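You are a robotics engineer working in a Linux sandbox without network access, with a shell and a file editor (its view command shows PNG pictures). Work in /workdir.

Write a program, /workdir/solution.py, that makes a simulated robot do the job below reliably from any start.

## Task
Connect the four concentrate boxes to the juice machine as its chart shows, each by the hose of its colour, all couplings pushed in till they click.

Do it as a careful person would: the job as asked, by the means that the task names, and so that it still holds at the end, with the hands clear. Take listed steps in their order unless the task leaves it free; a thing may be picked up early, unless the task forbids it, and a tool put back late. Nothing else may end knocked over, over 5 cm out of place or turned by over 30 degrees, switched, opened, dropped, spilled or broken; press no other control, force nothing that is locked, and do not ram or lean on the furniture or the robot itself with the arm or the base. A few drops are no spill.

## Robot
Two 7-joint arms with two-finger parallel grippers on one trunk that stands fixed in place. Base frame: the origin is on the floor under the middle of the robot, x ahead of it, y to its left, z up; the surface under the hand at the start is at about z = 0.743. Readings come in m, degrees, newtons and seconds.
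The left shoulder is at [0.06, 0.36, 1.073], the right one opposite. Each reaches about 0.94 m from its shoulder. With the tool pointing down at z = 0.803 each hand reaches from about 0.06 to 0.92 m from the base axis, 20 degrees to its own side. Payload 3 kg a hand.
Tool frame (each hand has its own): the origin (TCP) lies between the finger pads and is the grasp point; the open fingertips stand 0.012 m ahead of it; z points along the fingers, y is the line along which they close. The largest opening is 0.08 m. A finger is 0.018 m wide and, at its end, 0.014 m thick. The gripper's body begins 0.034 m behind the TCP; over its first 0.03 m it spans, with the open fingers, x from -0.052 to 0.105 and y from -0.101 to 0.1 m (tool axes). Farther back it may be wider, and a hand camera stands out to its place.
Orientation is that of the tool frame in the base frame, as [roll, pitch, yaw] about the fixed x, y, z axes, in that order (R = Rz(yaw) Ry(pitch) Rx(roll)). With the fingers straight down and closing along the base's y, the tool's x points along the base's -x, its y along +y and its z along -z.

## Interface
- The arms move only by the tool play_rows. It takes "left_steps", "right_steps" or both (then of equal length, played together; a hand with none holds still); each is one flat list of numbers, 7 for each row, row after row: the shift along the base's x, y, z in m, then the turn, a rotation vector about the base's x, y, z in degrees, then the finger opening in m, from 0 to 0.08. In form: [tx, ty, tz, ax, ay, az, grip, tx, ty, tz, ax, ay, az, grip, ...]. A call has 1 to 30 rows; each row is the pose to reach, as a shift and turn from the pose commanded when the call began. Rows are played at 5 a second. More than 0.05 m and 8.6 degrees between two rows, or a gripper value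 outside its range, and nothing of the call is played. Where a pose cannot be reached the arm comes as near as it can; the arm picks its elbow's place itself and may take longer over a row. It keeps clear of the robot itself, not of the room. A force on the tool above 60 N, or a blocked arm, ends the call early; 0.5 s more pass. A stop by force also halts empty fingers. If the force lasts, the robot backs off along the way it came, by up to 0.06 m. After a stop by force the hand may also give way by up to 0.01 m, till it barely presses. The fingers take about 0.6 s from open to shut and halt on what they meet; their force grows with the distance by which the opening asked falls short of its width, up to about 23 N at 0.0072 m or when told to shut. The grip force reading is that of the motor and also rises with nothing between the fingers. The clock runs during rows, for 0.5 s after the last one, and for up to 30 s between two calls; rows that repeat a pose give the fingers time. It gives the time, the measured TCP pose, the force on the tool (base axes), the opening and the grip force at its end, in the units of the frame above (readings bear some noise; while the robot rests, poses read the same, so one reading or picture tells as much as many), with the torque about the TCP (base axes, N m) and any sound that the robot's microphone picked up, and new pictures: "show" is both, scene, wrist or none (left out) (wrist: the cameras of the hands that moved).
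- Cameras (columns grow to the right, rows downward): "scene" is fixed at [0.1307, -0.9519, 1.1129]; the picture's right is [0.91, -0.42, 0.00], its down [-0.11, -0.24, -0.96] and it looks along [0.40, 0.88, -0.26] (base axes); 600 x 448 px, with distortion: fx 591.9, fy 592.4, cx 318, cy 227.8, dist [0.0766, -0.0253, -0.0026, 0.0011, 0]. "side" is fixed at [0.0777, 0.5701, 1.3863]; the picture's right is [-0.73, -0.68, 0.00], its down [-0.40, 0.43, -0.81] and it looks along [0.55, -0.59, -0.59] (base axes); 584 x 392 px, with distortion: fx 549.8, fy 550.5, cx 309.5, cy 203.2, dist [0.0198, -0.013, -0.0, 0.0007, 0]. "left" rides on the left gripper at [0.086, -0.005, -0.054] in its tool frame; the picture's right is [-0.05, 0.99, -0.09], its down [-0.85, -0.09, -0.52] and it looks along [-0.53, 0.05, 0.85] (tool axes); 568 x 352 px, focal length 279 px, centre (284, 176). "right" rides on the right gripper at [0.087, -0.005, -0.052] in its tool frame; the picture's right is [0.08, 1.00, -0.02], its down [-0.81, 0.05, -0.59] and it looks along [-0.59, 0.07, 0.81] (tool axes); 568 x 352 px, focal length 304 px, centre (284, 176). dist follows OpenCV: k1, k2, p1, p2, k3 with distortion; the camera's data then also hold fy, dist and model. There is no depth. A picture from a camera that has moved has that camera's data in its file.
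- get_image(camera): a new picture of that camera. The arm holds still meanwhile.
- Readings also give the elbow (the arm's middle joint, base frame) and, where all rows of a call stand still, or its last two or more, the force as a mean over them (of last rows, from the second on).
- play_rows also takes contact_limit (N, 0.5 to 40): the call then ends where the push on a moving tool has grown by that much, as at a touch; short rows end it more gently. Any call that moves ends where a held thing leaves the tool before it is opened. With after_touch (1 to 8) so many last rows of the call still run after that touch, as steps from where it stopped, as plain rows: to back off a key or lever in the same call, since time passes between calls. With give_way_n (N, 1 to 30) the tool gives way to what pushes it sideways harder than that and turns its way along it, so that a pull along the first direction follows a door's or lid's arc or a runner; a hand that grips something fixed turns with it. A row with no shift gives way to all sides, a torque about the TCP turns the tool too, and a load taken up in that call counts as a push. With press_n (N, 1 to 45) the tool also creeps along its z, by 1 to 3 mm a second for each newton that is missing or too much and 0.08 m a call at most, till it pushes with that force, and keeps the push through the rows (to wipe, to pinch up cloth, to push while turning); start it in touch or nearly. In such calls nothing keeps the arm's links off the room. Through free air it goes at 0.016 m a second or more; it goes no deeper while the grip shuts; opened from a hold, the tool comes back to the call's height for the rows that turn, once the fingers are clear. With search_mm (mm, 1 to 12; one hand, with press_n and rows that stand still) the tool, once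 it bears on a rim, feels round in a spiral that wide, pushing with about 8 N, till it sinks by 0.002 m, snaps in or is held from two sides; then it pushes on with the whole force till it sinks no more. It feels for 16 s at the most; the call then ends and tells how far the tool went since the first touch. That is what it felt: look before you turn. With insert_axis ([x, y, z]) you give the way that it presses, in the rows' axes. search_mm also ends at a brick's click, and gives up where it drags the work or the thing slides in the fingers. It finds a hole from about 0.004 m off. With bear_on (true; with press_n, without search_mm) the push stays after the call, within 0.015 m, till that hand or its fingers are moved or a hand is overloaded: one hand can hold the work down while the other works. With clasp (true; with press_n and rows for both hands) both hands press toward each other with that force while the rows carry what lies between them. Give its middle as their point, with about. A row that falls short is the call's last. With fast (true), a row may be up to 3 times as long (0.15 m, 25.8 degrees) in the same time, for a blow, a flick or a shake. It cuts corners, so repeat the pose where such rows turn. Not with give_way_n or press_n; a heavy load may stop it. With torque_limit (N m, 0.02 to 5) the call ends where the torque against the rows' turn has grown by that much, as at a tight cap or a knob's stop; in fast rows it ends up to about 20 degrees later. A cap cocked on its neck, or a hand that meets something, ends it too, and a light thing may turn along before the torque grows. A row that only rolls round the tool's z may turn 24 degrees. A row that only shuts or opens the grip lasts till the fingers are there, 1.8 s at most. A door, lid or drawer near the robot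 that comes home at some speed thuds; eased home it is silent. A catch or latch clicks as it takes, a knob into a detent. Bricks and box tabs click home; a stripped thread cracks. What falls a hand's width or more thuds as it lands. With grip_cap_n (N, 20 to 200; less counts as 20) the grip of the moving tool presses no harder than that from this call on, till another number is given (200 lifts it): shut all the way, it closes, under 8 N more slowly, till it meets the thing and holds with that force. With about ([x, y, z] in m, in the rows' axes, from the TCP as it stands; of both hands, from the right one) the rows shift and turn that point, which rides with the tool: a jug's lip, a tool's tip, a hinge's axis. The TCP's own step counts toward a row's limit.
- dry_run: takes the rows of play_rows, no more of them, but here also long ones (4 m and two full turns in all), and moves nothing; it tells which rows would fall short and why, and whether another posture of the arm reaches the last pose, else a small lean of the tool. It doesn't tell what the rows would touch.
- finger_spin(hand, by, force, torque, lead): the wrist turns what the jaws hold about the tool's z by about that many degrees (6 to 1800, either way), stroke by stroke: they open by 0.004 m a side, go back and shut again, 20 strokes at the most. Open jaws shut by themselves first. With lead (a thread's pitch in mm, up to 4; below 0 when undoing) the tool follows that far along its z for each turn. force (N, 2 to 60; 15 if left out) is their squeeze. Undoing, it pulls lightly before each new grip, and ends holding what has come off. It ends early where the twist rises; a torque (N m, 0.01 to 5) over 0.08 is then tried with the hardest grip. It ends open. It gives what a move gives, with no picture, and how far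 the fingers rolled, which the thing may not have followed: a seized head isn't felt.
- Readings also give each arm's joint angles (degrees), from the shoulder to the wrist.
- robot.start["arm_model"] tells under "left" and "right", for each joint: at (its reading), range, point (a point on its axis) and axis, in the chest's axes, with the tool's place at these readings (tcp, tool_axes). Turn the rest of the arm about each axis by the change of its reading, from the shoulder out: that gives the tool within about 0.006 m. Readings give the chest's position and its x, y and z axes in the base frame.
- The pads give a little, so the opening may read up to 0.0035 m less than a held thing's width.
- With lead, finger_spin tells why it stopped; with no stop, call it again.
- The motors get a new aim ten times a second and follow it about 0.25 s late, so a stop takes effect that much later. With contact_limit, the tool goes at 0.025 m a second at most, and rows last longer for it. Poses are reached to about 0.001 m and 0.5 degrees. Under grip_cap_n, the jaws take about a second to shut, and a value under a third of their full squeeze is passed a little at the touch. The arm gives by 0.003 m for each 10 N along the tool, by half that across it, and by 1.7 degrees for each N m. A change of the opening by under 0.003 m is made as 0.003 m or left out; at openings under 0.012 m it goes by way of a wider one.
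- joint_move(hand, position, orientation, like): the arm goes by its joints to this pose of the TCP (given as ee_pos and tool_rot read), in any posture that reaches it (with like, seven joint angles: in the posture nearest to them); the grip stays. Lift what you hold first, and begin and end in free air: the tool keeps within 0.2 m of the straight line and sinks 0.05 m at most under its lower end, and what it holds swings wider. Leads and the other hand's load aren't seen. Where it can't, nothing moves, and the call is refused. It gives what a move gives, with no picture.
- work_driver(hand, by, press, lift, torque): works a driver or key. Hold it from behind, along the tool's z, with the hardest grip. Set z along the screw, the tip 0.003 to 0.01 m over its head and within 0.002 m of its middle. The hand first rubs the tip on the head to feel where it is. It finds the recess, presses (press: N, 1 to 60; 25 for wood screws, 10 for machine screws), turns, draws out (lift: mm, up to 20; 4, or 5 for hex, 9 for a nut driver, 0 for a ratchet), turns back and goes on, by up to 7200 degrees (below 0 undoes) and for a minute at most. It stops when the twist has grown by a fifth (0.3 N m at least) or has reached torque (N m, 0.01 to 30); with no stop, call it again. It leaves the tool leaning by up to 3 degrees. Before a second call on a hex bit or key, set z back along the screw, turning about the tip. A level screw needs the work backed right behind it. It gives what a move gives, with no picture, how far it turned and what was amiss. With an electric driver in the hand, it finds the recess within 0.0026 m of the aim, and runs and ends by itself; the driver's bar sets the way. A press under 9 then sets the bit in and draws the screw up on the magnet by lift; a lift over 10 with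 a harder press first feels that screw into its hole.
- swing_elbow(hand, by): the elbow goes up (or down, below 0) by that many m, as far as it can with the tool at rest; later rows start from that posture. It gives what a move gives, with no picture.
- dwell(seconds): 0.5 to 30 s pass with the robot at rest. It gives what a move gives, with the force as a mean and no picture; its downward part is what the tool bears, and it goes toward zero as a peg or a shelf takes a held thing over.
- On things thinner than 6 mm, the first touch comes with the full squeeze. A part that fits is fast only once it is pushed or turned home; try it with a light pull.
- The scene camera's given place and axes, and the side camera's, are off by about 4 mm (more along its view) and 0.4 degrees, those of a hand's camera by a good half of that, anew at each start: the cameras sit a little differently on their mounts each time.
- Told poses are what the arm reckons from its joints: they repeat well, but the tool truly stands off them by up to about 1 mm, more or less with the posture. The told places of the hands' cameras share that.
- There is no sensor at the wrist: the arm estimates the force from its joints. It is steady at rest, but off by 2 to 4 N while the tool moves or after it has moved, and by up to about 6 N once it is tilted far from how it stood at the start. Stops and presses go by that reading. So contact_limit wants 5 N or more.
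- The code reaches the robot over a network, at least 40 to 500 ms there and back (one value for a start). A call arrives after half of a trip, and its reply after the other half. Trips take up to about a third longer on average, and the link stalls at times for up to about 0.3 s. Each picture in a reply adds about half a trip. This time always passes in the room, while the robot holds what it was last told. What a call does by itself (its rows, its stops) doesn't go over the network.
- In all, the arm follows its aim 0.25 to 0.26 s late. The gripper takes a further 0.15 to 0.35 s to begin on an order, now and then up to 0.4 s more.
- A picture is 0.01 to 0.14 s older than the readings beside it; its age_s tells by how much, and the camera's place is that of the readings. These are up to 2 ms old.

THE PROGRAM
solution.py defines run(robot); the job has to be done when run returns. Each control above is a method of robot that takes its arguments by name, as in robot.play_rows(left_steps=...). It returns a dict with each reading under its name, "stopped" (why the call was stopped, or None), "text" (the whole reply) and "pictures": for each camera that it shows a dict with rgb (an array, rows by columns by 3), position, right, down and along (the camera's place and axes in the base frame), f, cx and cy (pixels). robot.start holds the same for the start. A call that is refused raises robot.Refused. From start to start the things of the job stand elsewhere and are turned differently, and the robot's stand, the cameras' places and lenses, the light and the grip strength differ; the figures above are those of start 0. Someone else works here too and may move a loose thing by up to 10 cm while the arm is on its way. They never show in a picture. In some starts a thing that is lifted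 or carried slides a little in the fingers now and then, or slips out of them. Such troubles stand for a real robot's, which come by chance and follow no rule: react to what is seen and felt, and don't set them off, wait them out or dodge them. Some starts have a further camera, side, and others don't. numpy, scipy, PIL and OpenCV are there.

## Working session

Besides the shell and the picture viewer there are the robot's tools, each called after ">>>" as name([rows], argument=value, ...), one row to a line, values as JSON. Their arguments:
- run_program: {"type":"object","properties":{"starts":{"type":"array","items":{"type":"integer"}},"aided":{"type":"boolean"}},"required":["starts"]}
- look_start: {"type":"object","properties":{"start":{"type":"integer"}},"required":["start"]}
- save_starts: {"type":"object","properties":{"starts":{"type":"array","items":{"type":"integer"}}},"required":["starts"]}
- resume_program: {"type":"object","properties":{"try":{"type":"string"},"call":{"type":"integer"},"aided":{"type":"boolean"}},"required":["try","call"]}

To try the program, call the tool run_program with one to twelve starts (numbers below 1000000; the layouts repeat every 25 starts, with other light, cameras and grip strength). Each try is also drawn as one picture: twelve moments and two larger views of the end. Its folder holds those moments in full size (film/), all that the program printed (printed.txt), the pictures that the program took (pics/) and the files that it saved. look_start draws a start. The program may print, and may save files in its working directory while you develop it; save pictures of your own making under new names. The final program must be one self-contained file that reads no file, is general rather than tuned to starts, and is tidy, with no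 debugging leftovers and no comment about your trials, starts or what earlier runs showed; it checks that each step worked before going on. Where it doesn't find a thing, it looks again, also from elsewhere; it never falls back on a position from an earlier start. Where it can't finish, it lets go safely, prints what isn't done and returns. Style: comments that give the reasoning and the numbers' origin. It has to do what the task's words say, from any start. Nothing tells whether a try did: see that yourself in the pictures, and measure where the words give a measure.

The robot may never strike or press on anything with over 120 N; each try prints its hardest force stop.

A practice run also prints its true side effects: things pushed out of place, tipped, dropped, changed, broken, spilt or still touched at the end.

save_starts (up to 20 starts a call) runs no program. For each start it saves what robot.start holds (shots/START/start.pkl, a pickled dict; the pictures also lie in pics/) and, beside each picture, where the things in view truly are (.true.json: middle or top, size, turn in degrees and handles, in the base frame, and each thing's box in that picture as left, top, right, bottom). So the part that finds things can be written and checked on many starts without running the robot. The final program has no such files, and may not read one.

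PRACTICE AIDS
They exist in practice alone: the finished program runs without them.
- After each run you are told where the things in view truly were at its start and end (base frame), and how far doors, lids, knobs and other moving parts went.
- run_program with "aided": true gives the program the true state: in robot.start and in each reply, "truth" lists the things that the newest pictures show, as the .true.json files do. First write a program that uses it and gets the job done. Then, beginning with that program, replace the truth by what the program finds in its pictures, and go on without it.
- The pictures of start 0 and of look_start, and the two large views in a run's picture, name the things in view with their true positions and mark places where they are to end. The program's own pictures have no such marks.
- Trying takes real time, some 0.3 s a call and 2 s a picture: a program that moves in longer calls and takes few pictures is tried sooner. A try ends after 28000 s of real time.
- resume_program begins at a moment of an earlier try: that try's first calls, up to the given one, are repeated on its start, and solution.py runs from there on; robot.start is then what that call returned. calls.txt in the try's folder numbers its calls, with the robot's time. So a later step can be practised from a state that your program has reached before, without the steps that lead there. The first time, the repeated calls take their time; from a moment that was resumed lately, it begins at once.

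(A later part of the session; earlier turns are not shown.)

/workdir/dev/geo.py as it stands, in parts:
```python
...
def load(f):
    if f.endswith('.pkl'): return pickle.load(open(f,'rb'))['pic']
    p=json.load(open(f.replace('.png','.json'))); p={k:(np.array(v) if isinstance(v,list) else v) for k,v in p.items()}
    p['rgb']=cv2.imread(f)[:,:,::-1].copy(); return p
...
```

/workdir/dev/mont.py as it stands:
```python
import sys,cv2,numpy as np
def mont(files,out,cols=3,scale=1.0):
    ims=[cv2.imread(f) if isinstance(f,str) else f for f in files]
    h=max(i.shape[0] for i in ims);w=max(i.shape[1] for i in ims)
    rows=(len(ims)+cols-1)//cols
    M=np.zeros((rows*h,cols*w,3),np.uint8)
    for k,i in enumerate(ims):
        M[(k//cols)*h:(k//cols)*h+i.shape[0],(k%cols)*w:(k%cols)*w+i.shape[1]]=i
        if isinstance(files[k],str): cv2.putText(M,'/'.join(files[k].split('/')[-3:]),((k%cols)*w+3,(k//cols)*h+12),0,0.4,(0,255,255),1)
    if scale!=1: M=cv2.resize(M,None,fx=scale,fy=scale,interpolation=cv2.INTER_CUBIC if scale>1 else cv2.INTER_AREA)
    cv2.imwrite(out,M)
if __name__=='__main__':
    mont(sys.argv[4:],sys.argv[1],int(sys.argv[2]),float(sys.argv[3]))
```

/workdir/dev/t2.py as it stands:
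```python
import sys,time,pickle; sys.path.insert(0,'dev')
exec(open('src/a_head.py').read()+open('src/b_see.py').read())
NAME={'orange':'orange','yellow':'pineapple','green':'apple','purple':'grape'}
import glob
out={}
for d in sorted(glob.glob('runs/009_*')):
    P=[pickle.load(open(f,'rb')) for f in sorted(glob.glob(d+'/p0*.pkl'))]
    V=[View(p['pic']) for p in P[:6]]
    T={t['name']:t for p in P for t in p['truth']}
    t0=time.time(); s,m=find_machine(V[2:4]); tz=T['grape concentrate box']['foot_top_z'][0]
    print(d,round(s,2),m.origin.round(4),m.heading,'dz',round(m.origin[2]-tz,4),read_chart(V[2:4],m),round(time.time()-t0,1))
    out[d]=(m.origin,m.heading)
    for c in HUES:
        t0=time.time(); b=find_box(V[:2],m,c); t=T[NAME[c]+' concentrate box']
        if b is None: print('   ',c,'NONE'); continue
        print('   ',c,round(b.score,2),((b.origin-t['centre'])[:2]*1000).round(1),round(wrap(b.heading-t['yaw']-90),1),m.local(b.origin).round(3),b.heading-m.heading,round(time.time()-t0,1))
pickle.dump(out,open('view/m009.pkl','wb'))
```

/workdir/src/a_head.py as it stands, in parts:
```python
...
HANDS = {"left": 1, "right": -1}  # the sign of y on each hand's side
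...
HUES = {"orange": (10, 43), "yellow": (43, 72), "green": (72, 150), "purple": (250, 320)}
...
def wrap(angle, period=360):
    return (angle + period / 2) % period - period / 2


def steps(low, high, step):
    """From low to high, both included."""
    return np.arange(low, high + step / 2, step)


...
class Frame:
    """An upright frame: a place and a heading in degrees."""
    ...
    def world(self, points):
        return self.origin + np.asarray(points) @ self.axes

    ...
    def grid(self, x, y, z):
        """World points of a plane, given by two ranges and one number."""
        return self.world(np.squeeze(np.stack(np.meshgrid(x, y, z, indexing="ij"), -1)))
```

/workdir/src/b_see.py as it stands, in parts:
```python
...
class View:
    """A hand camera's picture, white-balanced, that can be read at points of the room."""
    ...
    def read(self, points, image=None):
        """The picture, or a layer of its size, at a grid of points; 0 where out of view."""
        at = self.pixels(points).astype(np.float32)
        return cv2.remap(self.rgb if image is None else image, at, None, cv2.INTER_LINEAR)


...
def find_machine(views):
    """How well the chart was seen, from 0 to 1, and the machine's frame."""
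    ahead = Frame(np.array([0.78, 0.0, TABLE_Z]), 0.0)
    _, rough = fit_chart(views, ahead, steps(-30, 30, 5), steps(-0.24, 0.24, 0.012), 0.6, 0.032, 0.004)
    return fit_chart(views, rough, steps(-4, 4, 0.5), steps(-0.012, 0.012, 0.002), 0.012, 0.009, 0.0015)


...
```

```bash
cd /workdir && cat > dev/t1.py <<'E'
import sys; sys.path.insert(0,'dev')
from geo import *; from mont import mont
ims=[]
for s,k in ((218,'p05_left'),(213,'p06_right'),(216,'p05_left'),(220,'p06_right')):
    ims.append(load(f'runs/009_start{s}/{k}.pkl')['rgb'][::-1,::-1,::-1].copy())
mont(ims,'view/b.png',2,1.6)
E
python3 dev/t1.py
```

```text
(no output)
```

View /workdir/view/b.png

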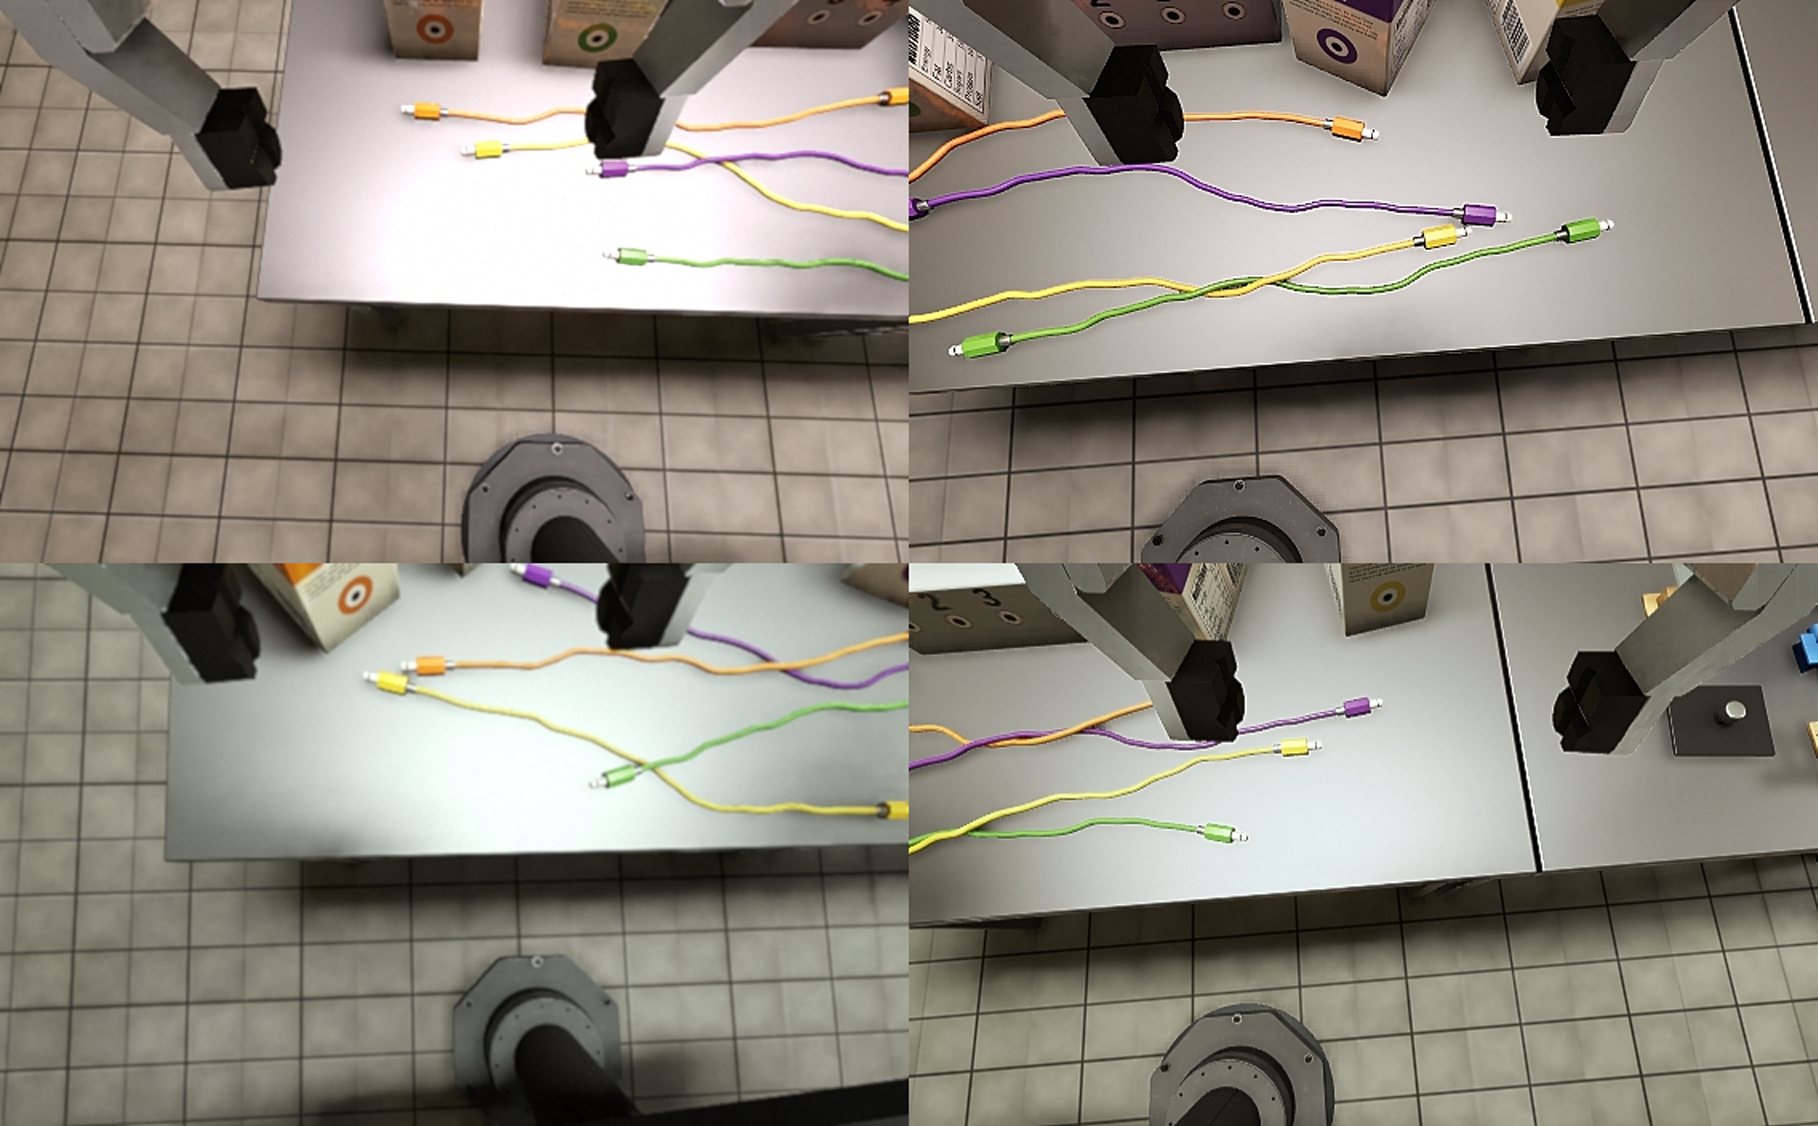

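```bash
cd /workdir && cat > dev/t3.py <<'E'
import sys,time,pickle; sys.path.insert(0,'dev')
exec(open('src/a_head.py').read()+open('src/b_see.py').read())
import glob
M=pickle.load(open('view/m009.pkl','rb'))
rows=[]
for d in sorted(glob.glob('runs/009_*')):
    m=Frame(*M[d])
    for f in sorted(glob.glob(d+'/p0[56]*.pkl')):
        p=pickle.load(open(f,'rb'))['pic']; v=View(p)
        raw=v.read(m.grid(steps(-.35,-.07,.0014),steps(-.5,.5,.0014),0),p['rgb'].astype(np.float32))
        hi,lo=raw.max(2),raw.min(2)
        line=d[-3:]
        for a,b in((60,120),(120,170),(170,210),(210,240),(240,256)):
            g=raw[(lo>.7*hi)&(hi>a)&(hi<=b)]
            line+=' | '+(' '.join('%.2f'%x for x in np.median(g/g.mean(1,keepdims=True),0)) if len(g)>200 else ' '*14)
        print(line)
        g=raw[(lo>.7*hi)&(hi>60)&(hi<=210)]; cast=np.median(g/g.mean(1,keepdims=True),0)
        r=[]
        for im in(raw,raw/cast,raw/(cast+(1-cast)*(raw/255)**4)):
            h,s,val=cv2.split(cv2.cvtColor(im.astype(np.float32),cv2.COLOR_RGB2HSV))
            k=(s>.3)&(s*val>40)
            H=np.histogram(h[k],np.arange(10,130,1.5))[0].astype(float); r+=[np.sqrt(H/H.max()),[1]]
        rows.append(np.concatenate(r))
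im=cv2.resize((np.array(rows)*255).astype(np.uint8),None,fx=7,fy=22,interpolation=cv2.INTER_NEAREST); im=cv2.applyColorMap(im,cv2.COLORMAP_VIRIDIS)
for k in range(3):
    for h in range(20,130,10): x=int((k*80+(h-10)/1.5)*7); cv2.line(im,(x,0),(x,600),(255,255,255),1); cv2.putText(im,str(h),(x,12),0,.4,(0,0,255))
cv2.imwrite('view/b.png',im)
E
python3 dev/t3.py
```

```text
Traceback (most recent call last):
  File "/workdir/dev/t3.py", line 4, in <module>
    M=pickle.load(open('view/m009.pkl','rb'))
                  ~~~~^^^^^^^^^^^^^^^^^^^^^^
FileNotFoundError: [Errno 2] No such file or directory: 'view/m009.pkl'
```

View /workdir/view/b.png

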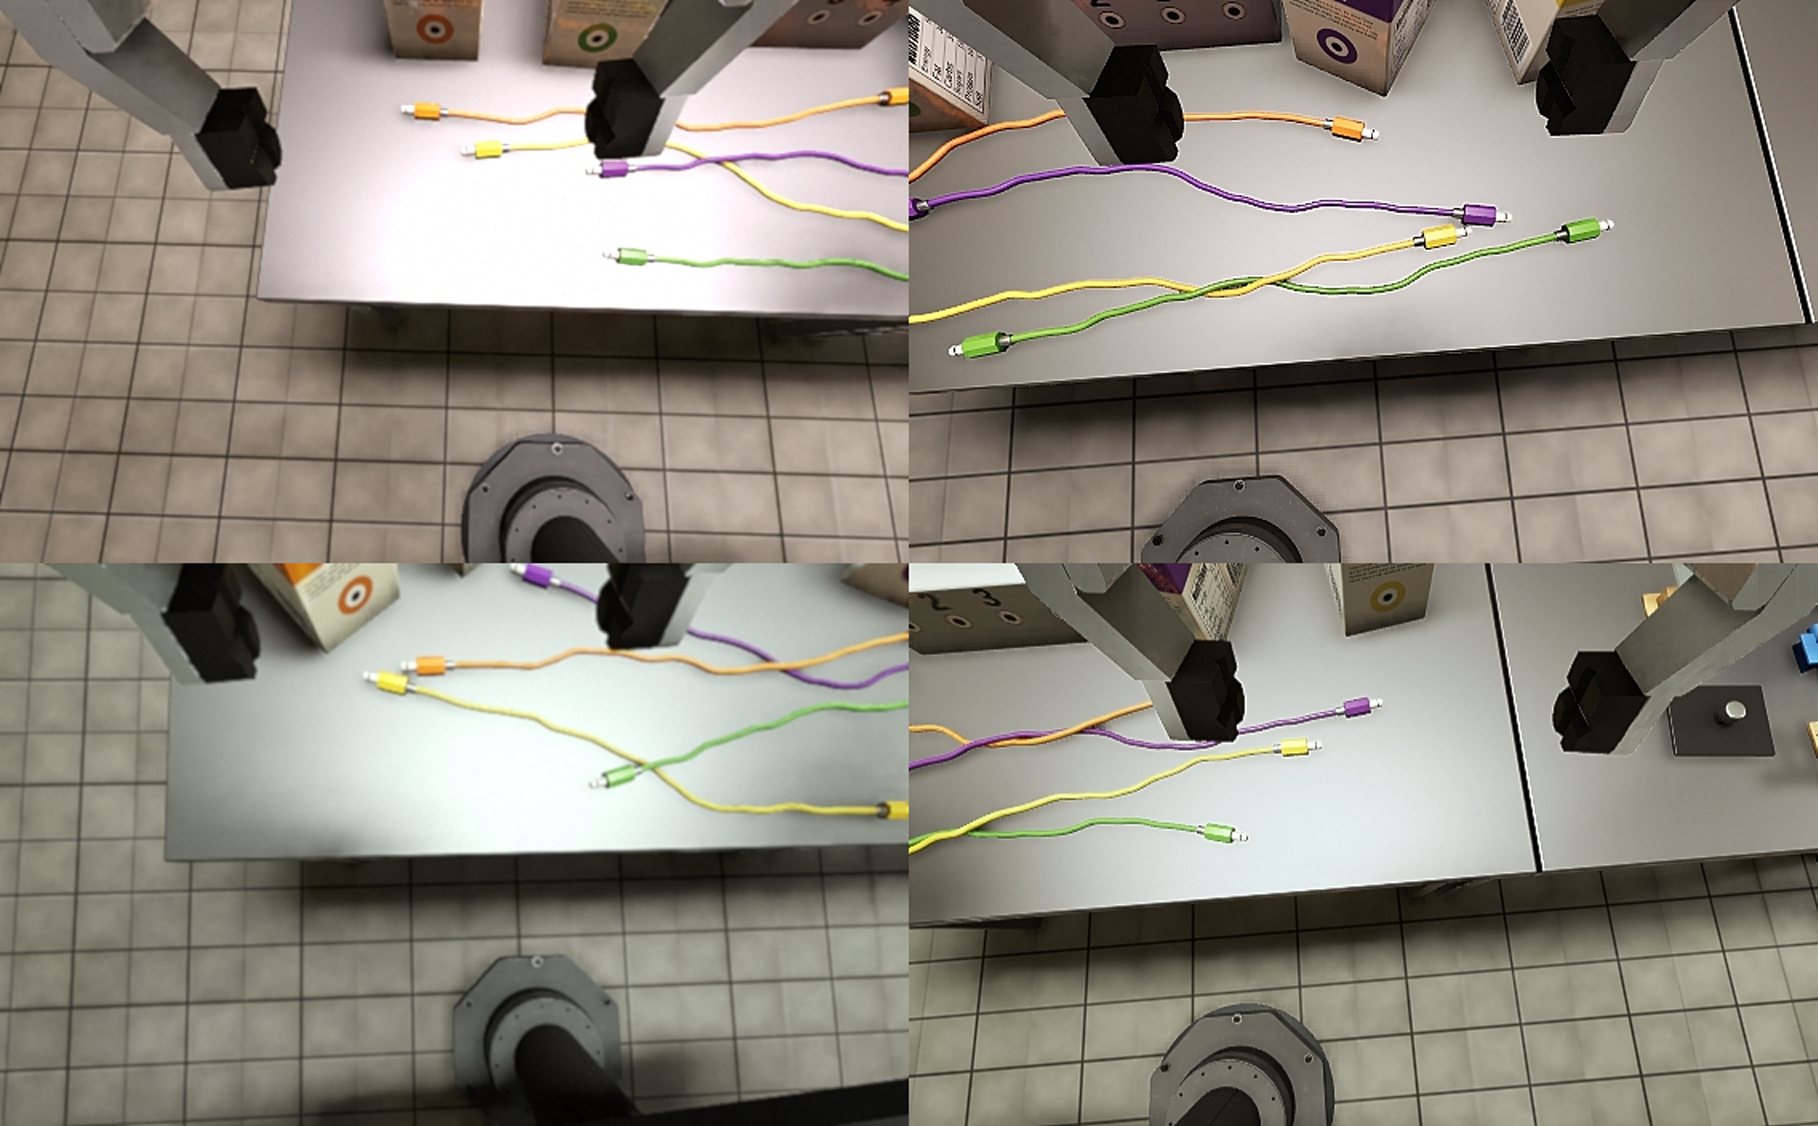

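```bash
cd /workdir && python3 - <<'E'
s=open('dev/t2.py').read()
s=s[:s.index("    for c in HUES")]+"pickle.dump(out,open('view/m009.pkl','wb'))\n"
s=s.replace("tz=T['grape concentrate box']['foot_top_z'][0]","tz=[t for k,t in T.items() if 'box' in k][0]['foot_top_z'][0]")
exec(s)
E
python3 dev/t3.py
```

```text
runs/009_start200 0.91 [ 0.7232 -0.0853  0.747 ] 5.0 dz 0.004 {'orange': 1, 'yellow': 2, 'green': 3, 'purple': 0} 9.2
runs/009_start202 0.84 [ 0.7    -0.2269  0.7365] -7.0 dz 0.0015 {'orange': 1, 'yellow': 2, 'green': 3, 'purple': 0} 9.2
runs/009_start204 0.88 [0.6679 0.1116 0.7405] 5.5 dz -0.0005 {'orange': 1, 'yellow': 2, 'green': 3, 'purple': 0} 9.6
runs/009_start206 0.71 [ 0.724  -0.0055  0.7445] 0.5 dz 0.0005 {'orange': 1, 'yellow': 2, 'green': 3, 'purple': 0} 9.3
runs/009_start208 0.8 [0.7222 0.0196 0.7415] 2.0 dz 0.0015 {'orange': 1, 'yellow': 2, 'green': 3, 'purple': 0} 9.5
runs/009_start213 0.88 [ 0.8    -0.128   0.7485] 0.5 dz 0.0005 None 9.1
runs/009_start216 0.9 [ 0.797  -0.1274  0.7495] -4.5 dz 0.0025 {'orange': 1, 'yellow': 2, 'green': 3, 'purple': 0} 9.5
runs/009_start218 0.87 [ 0.8111 -0.1955  0.739 ] -6.0 dz 0.002 {'orange': 1, 'yellow': 2, 'green': 3, 'purple': 0} 9.9
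runs/009_start219 0.68 [ 0.7425 -0.0609  0.747 ] -4.0 dz 0.0 {'orange': 1, 'yellow': 2, 'green': 3, 'purple': 0} 10.4
runs/009_start220 0.91 [0.7926 0.1321 0.7365] 6.5 dz -0.0005 {'orange': 1, 'yellow': 2, 'green': 3, 'purple': 0} 10.0
runs/009_start222 0.87 [ 0.696  -0.0495  0.747 ] 1.5 dz 0.004 {'orange': 1, 'yellow': 2, 'green': 3, 'purple': 0} 9.4
runs/009_start224 0.71 [ 0.7061 -0.0671  0.7325] 1.5 dz 0.0005 {'orange': 1, 'yellow': 2, 'green': 3, 'purple': 0} 9.2
200 | 1.00 0.99 1.01 | 1.00 0.99 1.01 | 1.01 0.99 1.00 | 1.02 0.99 1.00 |               
200 | 0.99 1.06 0.95 | 0.94 1.04 1.01 | 0.95 1.04 1.01 | 0.96 1.04 1.00 |               
202 | 1.13 1.00 0.87 | 1.13 1.01 0.86 | 1.12 1.00 0.87 | 1.11 1.00 0.90 | 1.04 1.00 0.94
202 | 1.11 1.02 0.86 | 1.10 1.03 0.87 | 1.06 1.02 0.93 | 1.03 1.01 0.96 | 1.05 1.00 0.95
204 | 1.11 1.00 0.89 | 1.09 1.01 0.90 | 1.06 1.00 0.94 | 1.03 1.00 0.97 | 1.06 0.99 0.95
204 | 1.09 1.07 0.85 | 1.06 1.07 0.87 | 1.04 1.06 0.90 | 1.02 1.06 0.93 | 1.01 1.03 0.96
206 | 1.14 0.96 0.90 | 1.09 0.96 0.95 | 1.07 0.96 0.97 | 1.05 0.96 0.99 | 1.04 0.97 1.00
206 | 1.12 1.03 0.85 | 1.12 1.03 0.86 | 1.06 1.02 0.92 | 1.04 1.02 0.94 | 1.03 1.02 0.95
208 | 1.05 1.02 0.93 | 1.00 1.02 0.98 | 0.99 1.02 0.99 | 0.99 1.02 0.99 | 0.99 1.02 1.00
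208 | 0.99 1.03 0.98 | 0.94 1.02 1.03 | 0.93 1.02 1.05 | 0.93 1.02 1.05 | 0.93 1.02 1.05
213 | 1.02 1.03 0.95 | 0.99 1.02 0.98 | 0.97 1.02 1.01 | 0.99 1.03 0.98 |               
213 | 1.09 1.00 0.90 | 1.06 1.00 0.94 | 1.03 1.00 0.97 | 1.02 1.00 0.98 | 1.02 1.00 0.98
216 | 1.04 1.03 0.93 | 1.00 1.03 0.97 | 0.99 1.03 0.99 | 0.98 1.02 0.99 | 0.98 1.02 1.00
216 | 0.98 1.05 0.97 | 0.98 1.04 0.98 | 0.96 1.04 1.00 | 0.96 1.04 1.01 |               
218 | 1.10 0.99 0.91 | 1.05 0.98 0.97 | 1.04 0.98 0.97 | 1.03 0.98 0.99 | 1.00 1.00 1.00
218 | 1.13 1.02 0.86 | 1.11 1.01 0.88 | 1.08 1.01 0.91 | 1.07 1.01 0.92 | 1.06 1.01 0.93
219 | 1.07 1.00 0.93 | 1.01 0.98 1.01 | 0.99 0.98 1.03 | 0.98 0.98 1.04 | 0.98 0.98 1.04
219 | 1.07 1.04 0.89 | 1.02 1.02 0.96 | 0.99 1.02 0.99 | 0.99 1.02 0.99 |               
220 | 1.15 0.98 0.86 | 1.13 0.98 0.89 | 1.09 0.99 0.93 | 1.07 0.99 0.94 |               
220 | 1.07 1.03 0.90 | 1.03 1.02 0.95 | 1.00 1.02 0.98 | 0.98 1.01 1.00 | 1.00 1.01 0.99
222 | 0.96 1.02 1.02 | 0.96 1.02 1.03 | 0.95 1.01 1.04 | 0.95 1.01 1.04 | 0.95 1.01 1.04
222 | 1.05 1.02 0.93 | 1.04 1.01 0.95 | 1.02 1.01 0.97 | 1.02 1.01 0.97 |               
224 | 1.11 1.01 0.88 | 1.10 1.01 0.90 | 1.08 1.00 0.92 | 1.06 1.00 0.95 | 1.06 1.00 0.94
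224 | 1.09 1.05 0.86 | 1.09 1.05 0.87 | 1.04 1.03 0.93 | 1.02 1.03 0.95 | 1.01 1.01 0.98
```

View /workdir/view/b.png

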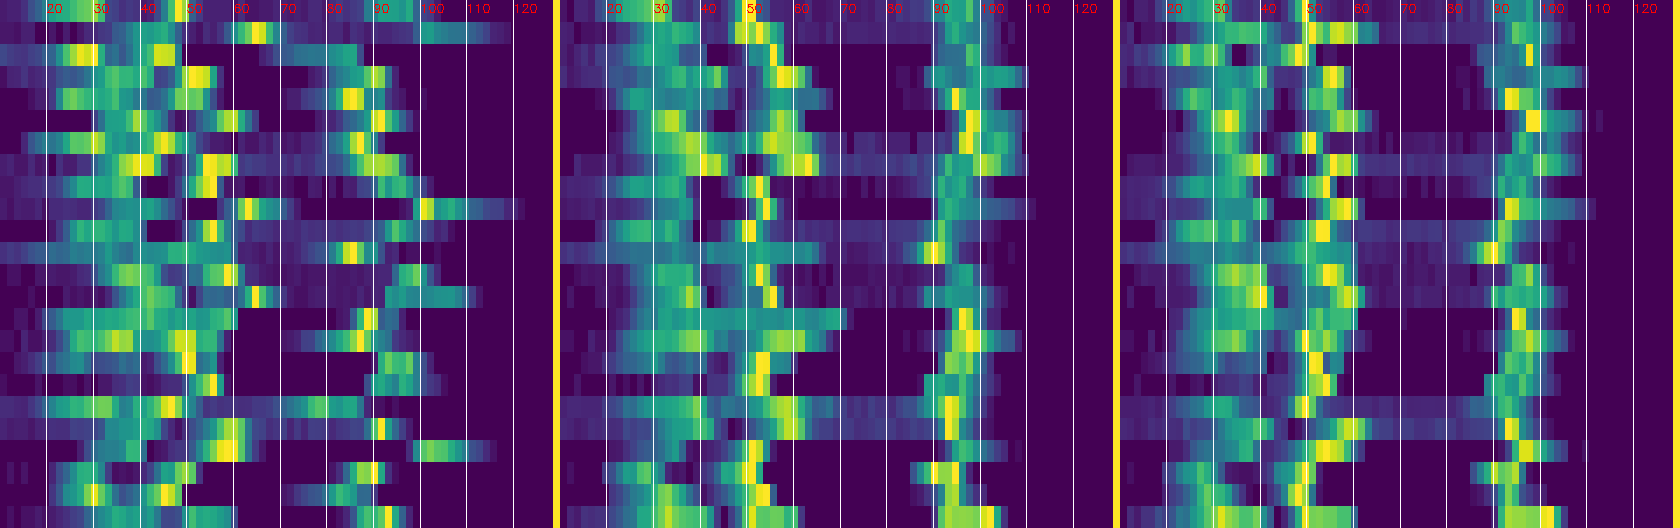

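```bash
cd /workdir && cat > dev/t3.py <<'E'
import sys,time,pickle; sys.path.insert(0,'dev')
exec(open('src/a_head.py').read()+open('src/b_see.py').read())
import glob
from mont import mont
M=pickle.load(open('view/m009.pkl','rb'))
ims=[]
for d in sorted(glob.glob('runs/009_*')):
    m=Frame(*M[d]); xs=steps(-.5,.3,.0025)[::-1]; ys=steps(-.75,.75,.0025)[::-1]
    P=[pickle.load(open(f,'rb'))['pic'] for f in sorted(glob.glob(d+'/p0[1256]*.pkl'))]
    R=[View(p).read(m.grid(xs,ys,0),p['rgb']) for p in P]
    X,Y=np.meshgrid(xs,ys,indexing='ij')
    im=np.where((X>-.08)[...,None],np.where((Y>0)[...,None],R[0],R[1]),np.where((Y>0)[...,None],R[2],R[3]))[:,:,::-1].copy()
    for x in(.16,0,-.36): im[np.argmin(abs(xs-x)),::4]=(0,0,255)
    for y in(.5,-.5,.66,-.66): im[::4,np.argmin(abs(ys-y))]=(0,0,255)
    cv2.putText(im,d[-3:],(3,15),0,.5,(0,255,255)); ims.append(im)
mont(ims,'view/b.png',3,1)
E
python3 dev/t3.py
```

```text
(no output)
```

View /workdir/view/b.png

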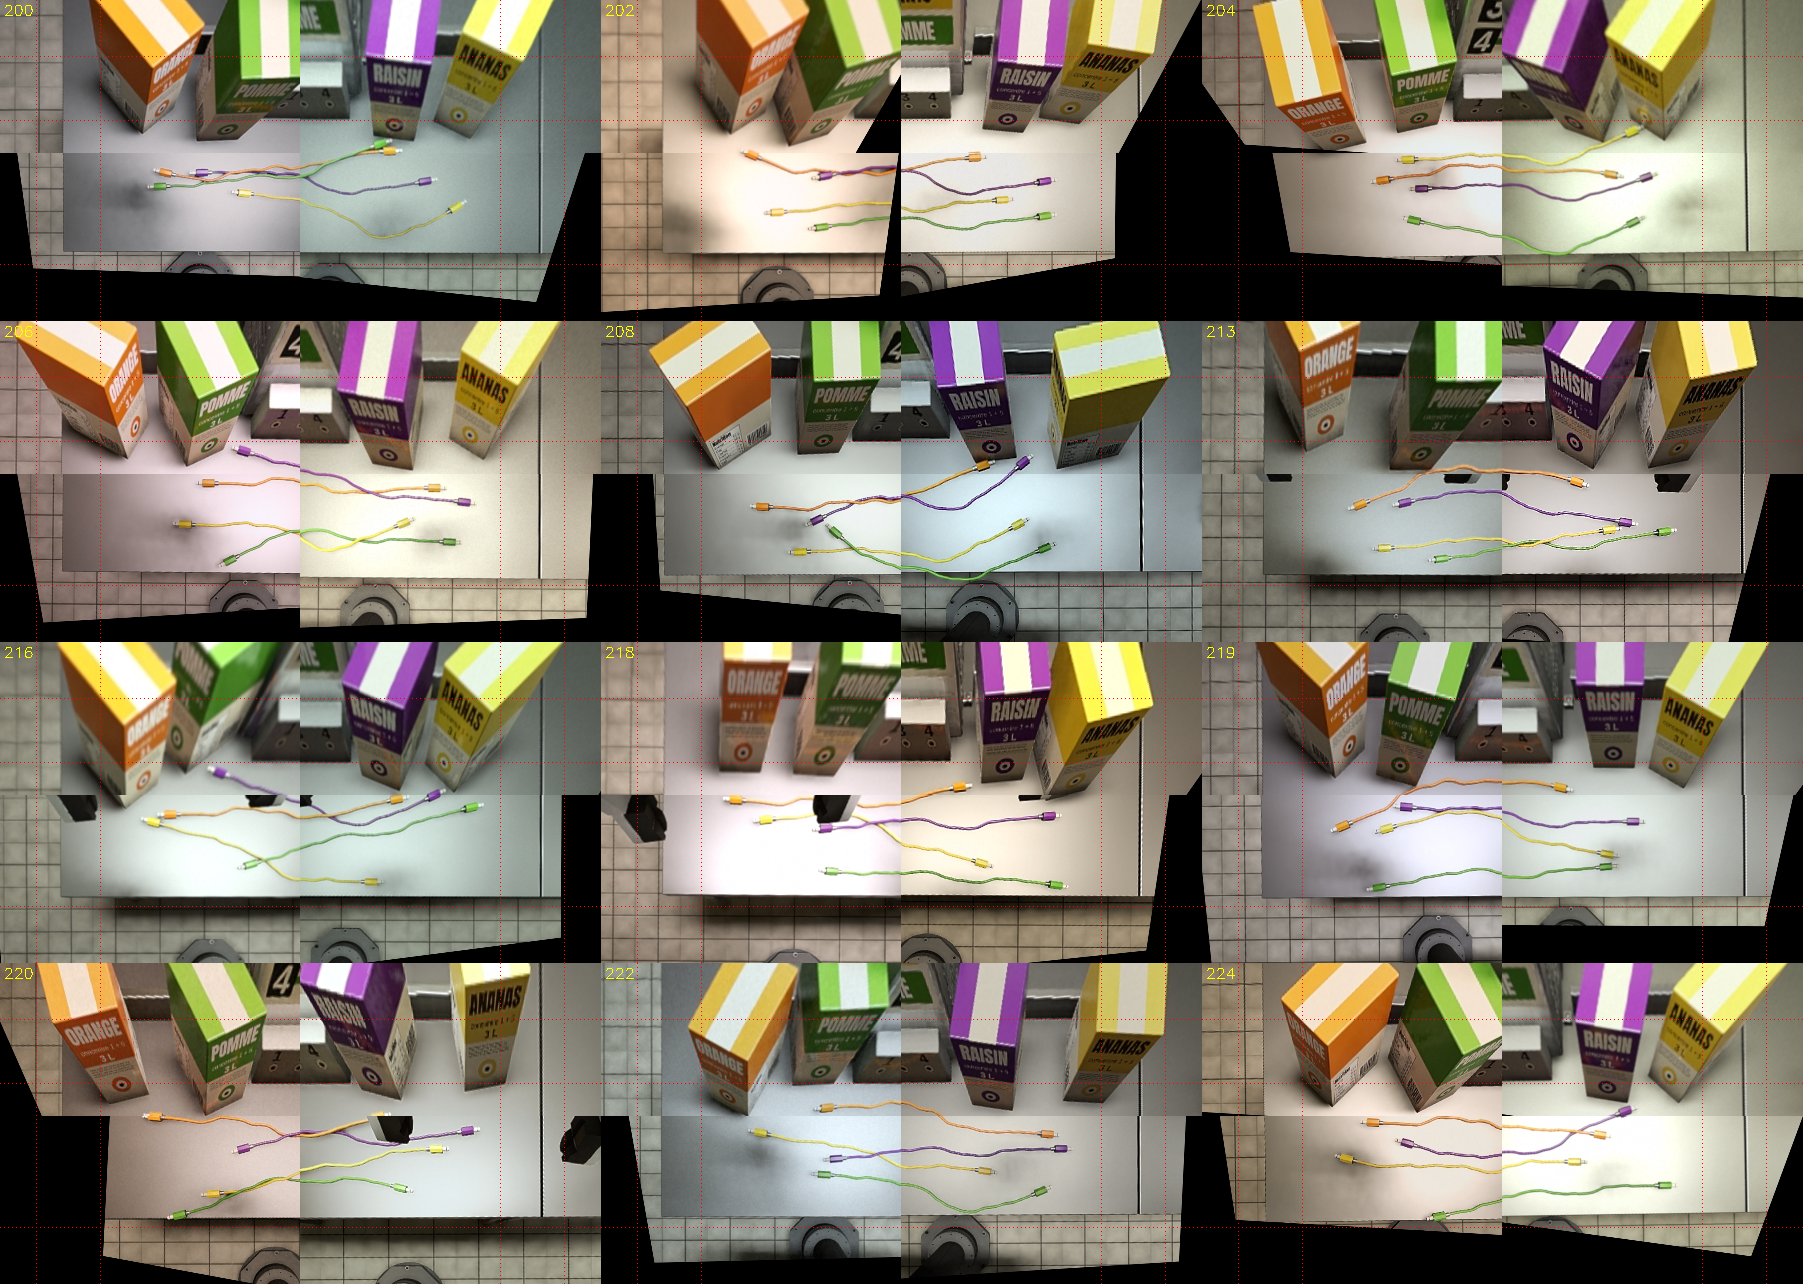

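```bash
cd /workdir
cat > src/c_move.py <<'E'
# ------------------------------------------------------------------------------------ moving

@dataclass
class Pose:
    """A tool pose. The fingers point down and lean by tilt toward the heading, by roll to its
    left; they close across the heading, and the camera trails behind."""
    at: np.ndarray
    heading: float
    tilt: float = 0.0
    roll: float = 0.0

    @property
    def rotation(self):
        angles = [self.heading, -self.tilt, self.roll]
        return Rotation.from_euler("ZYX", angles, degrees=True) * FINGERS_DOWN

    def shifted(self, by):
        return Pose(self.at + by, self.heading, self.tilt, self.roll)

    def way_to(self, goal, step):
        """Poses up to the goal, at most step m and 8 degrees apart (a row may turn 8.6)."""
        start, end = (np.array([*pose.at, pose.heading, pose.tilt, pose.roll]) for pose in (self, goal))
        change = end - start
        turn = np.hypot(abs(change[3]) + abs(change[5]), change[4])
        count = int(max(np.linalg.norm(change[:3]) / step, turn / 8)) + 1
        return [Pose(row[:3], *row[3:]) for row in np.linspace(start, end, count + 1)[1:]]


FINGERS_DOWN = Rotation.from_euler("y", 180, degrees=True)
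MID_HEADING = {"left": -40, "right": 48}  # where each wrist's last joint is in mid range


class Arms:
    """The robot, moved by poses, with its latest readings."""

    def __init__(self, robot):
        self.robot, self.last = robot, robot.start
        self.opening = {hand: float(np.clip(self.gap(hand), 0, 0.08)) for hand in HANDS}

    def pose(self, hand):
        rotation = Rotation.from_euler("xyz", self.last[f"{hand}_tool_rot"], degrees=True)
        heading, pitch, roll = (rotation * FINGERS_DOWN.inv()).as_euler("ZYX", degrees=True)
        return Pose(np.array(self.last[f"{hand}_ee_pos"]), unwound(hand, heading), -pitch, roll)

    def gap(self, hand):
        return self.last[f"{hand}_finger_gap"]

    def force(self, hand):
        return np.array(self.last[f"{hand}_force"])

    def play(self, paths, step=0.045, hold=0, **options):
        """Take each hand through its poses, then rest for hold rows. False if it was stopped."""
        rows = {}
        for hand, path in paths.items():
            rows[hand] = [self.pose(hand)]
            for goal in path:
                goal = Pose(goal.at, unwound(hand, goal.heading), goal.tilt, goal.roll)
                rows[hand] += rows[hand][-1].way_to(goal, step)
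        count = max(map(len, rows.values())) + hold
        # 20 rows a call keep its whole turn under the 180 degrees that a rotation vector can tell.
        for first in range(1, count, 20):
            call = {}
            for hand, poses in rows.items():
                poses = poses + poses[-1:] * (count - len(poses))
                start = poses[first - 1]
                call[f"{hand}_steps"] = [
                    float(number) for pose in poses[first:first + 20] for number in (
                        *(pose.at - start.at),
                        *(pose.rotation * start.rotation.inv()).as_rotvec(degrees=True),
                        self.opening[hand])]
            self.last = self.robot.play_rows(**call, **options)
            trace_call(self, paths, options)  #dev
            if self.last["stopped"]:
                return False
        return True

    def move(self, hand, *path, **options):
        return self.play({hand: path}, **options)

    def grip(self, hand, opening):
        self.opening[hand] = opening
        self.move(hand, hold=1)

    def picture(self, hand):
        reply = self.robot.get_image(camera=hand)
        trace_picture(self, hand, reply)  #dev
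        return reply["pictures"][hand]


def unwound(hand, heading):
    """The same heading, as the number that the hand's wrist gets to without passing its limit."""
    return MID_HEADING[hand] + wrap(heading - MID_HEADING[hand])


def camera_pose(place, heading, tilt):
    """The tool pose that puts the hand's camera at a place."""
    pose = Pose(np.asarray(place), heading, tilt)
    return pose.shifted(-pose.rotation.apply([0.086, -0.005, -0.053]))


E
cat > src/dev_tail.py <<'E'


import sys, pickle, time
_out = sys.stdout
_log = open('log.txt', 'w', buffering=1)
_n = [0, 0]
np.set_printoptions(precision=4, suppress=True, linewidth=200)
def log(*a): print(*a, file=_log)
def trace_call(arms, paths, options):
    l = arms.last; _n[1] += 1
    extra = [x[:150] for x in l['text'].split('\n') if not x.startswith(('left', 'right', 'chest', 'clock', 'pictures', 'truth', 'stopped')) or 'reach' in x[:40] or 'clear' in x[:80]]
    for h in paths:
        p = arms.pose(h)
        miss = np.linalg.norm(paths[h][-1].at - p.at) if len(paths[h]) else 0
        log(f"  c{_n[1]} t{l['clock']} {h[0]}", p.at, '%.0f %.0f %.0f' % (p.heading, p.tilt, p.roll), 'F', l[h + '_force'], 'gap', l[h + '_finger_gap'],
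            'MISS %.3f' % miss if miss > .004 and not l['stopped'] else '', {k: v for k, v in options.items() if k != 'insert_axis'} or '', (l['stopped'] or '').split('): ')[-1][:60], extra or '')
def trace_picture(arms, hand, reply):
    _n[0] += 1; _n[1] += 1
    log(f'  c{_n[1]} picture p{_n[0]:03d}_{hand}')
    pickle.dump({'pic': reply['pictures'][hand], 'truth': reply.get('truth'), 'state': {k: v for k, v in arms.last.items() if k not in ('pictures', 'truth')}, 'note': dict(NOTE)}, open(f'p{_n[0]:03d}_{hand}.pkl', 'wb'))
NOTE = {}
E
cat src/a_head.py src/b_see.py src/c_move.py src/dev_tail.py > solution.py; cat >> solution.py <<'E'
def run(robot):
    a=Arms(robot)
    a.play({h:[Pose(np.array([.45,s*.24,1.15]),-s*22,38)] for h,s in HANDS.items()})
    sc,m=find_machine([View(a.picture(h)) for h in HANDS]); log(sc,m)
    NOTE['machine']=(m.origin,m.heading)
    for tilt in (17,-7):
        a.play({h:[camera_pose(m.world([-.36,s*.27,.5]),m.heading,tilt)] for h,s in HANDS.items()})
        for h in HANDS: a.picture(h)
E
python3 - <<'E'
import pickle,glob
for s in range(25):
    d=pickle.load(open(f'/workdir/shots/{s}/start.pkl','rb')); print(s,d['left_ee_pos'],d['left_tool_rot'],d['right_ee_pos'],d['right_tool_rot'])
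print(d['arm_model']['left'])
E
```

```text
0 [0.6458, 0.1646, 1.0387] [-180.0, 0.0, 180.0] [0.5407, -0.397, 1.1074] [-180.0, 0.0, 180.0]
1 [0.6753, 0.1139, 1.094] [-180.0, 0.0, 180.0] [0.5272, -0.3155, 1.0139] [180.0, 0.0, -179.9]
2 [0.4849, -0.013, 1.0931] [-180.0, 0.0, 180.0] [0.5402, -0.4322, 1.0342] [-180.0, 0.0, 180.0]
3 [0.6237, 0.1838, 1.0766] [180.0, 0.0, 179.9] [0.6141, -0.3338, 1.0735] [-180.0, 0.0, 180.0]
4 [0.5015, 0.349, 1.1083] [180.0, 0.0, 180.0] [0.4066, -0.0564, 1.061] [-180.0, 0.0, -180.0]
5 [0.5861, 0.1678, 1.108] [180.0, 0.0, 180.0] [0.5188, -0.3007, 1.0486] [-179.9, 0.1, 179.9]
6 [0.5381, 0.2365, 1.1064] [179.9, 0.1, 180.0] [0.4946, -0.1657, 1.1001] [-180.0, 0.0, -180.0]
7 [0.6427, 0.2329, 1.0418] [180.0, 0.0, -179.9] [0.5645, -0.3718, 1.0703] [-180.0, 0.0, 179.9]
8 [0.593, 0.3404, 1.1259] [-180.0, 0.0, 180.0] [0.5198, -0.1743, 1.0675] [-180.0, 0.0, -180.0]
9 [0.5929, 0.196, 1.0643] [180.0, 0.0, 180.0] [0.4895, -0.2778, 1.1177] [-180.0, 0.0, -179.9]
10 [0.5464, 0.3379, 1.0722] [180.0, -0.1, -180.0] [0.5078, -0.1353, 1.0851] [-180.0, 0.0, -180.0]
11 [0.5284, 0.1746, 1.0954] [180.0, -0.1, 179.9] [0.6104, -0.3404, 1.1197] [180.0, 0.0, 180.0]
12 [0.5216, 0.2237, 1.1223] [180.0, 0.0, -180.0] [0.5798, -0.3671, 1.071] [-180.0, 0.0, 180.0]
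13 [0.4062, 0.0588, 1.0804] [180.0, 0.0, 180.0] [0.4443, -0.3685, 1.0602] [180.0, 0.0, -180.0]
14 [0.6036, 0.2234, 1.0462] [180.0, 0.0, -180.0] [0.5672, -0.3953, 1.0349] [-180.0, 0.0, 180.0]
15 [0.5656, 0.2517, 1.0594] [180.0, 0.0, 180.0] [0.5259, -0.2685, 1.0767] [-180.0, 0.0, 179.9]
16 [0.6229, 0.1847, 1.0709] [180.0, 0.1, -179.9] [0.5492, -0.3977, 1.1152] [179.8, -0.1, 180.0]
17 [0.597, 0.2079, 1.0122] [-180.0, 0.0, 180.0] [0.4683, -0.2699, 1.0331] [-179.9, 0.0, 179.9]
18 [0.5612, 0.035, 1.0392] [-180.0, 0.0, 180.0] [0.4107, -0.3169, 1.1144] [179.9, 0.0, -180.0]
19 [0.6577, 0.1771, 1.1152] [-180.0, 0.0, 179.9] [0.5099, -0.217, 1.1064] [-180.0, 0.0, -180.0]
20 [0.5207, 0.2968, 1.0306] [-180.0, 0.1, 180.0] [0.498, -0.1694, 1.0545] [180.0, 0.0, -179.9]
21 [0.6636, 0.1591, 1.0918] [180.0, 0.0, 180.0] [0.6169, -0.3091, 1.1172] [180.0, 0.0, -179.9]
22 [0.6461, 0.1639, 1.1255] [-180.0, -0.1, 180.0] [0.4333, -0.2772, 1.1144] [-180.0, 0.0, -180.0]
23 [0.5376, 0.1255, 1.0586] [-180.0, 0.0, 180.0] [0.511, -0.4131, 1.0349] [-180.0, 0.0, -180.0]
24 [0.4947, 0.1688, 1.0731] [-180.0, 0.0, 179.9] [0.5895, -0.3313, 1.0525] [-180.0, 0.0, -180.0]
{'at': [17.02, -12.48, 6.48, 132.21, 1.57, 60.19, 22.47], 'range': [[-164.0, 164.0], [-99.0, 99.0], [-164.0, 164.0], [6.0, 174.0], [-164.0, 164.0], [-33.0, 179.0], [-209.0, 119.0]], 'point': [[0.06, 0.36, 0.0], [0.06, 0.36, 0.0], [-0.0053, 0.38, 0.3085], [0.0685, 0.3477, 0.3262], [0.4133, 0.2021, 0.207], [0.4133, 0.2021, 0.207], [0.4946, 0.1684, 0.1]], 'axis': [[0.0, 0.0, -1.0], [0.2926, 0.9562, 0.0], [0.2066, -0.0632, -0.9764], [0.3961, 0.9179, 0.0244], [-0.8015, 0.3326, 0.497], [0.3836, 0.9235, 0.0006], [-0.0003, -0.0005, 1.0]], 'slides': [False, False, False, False, False, False, False], 'tcp': [0.4946, 0.1684, 0.0], 'tool_axes': [[-1.0, 0.0016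, -0.0003], [0.0016, 1.0, 0.0005], [0.0003, 0.0005, -1.0]]}
```

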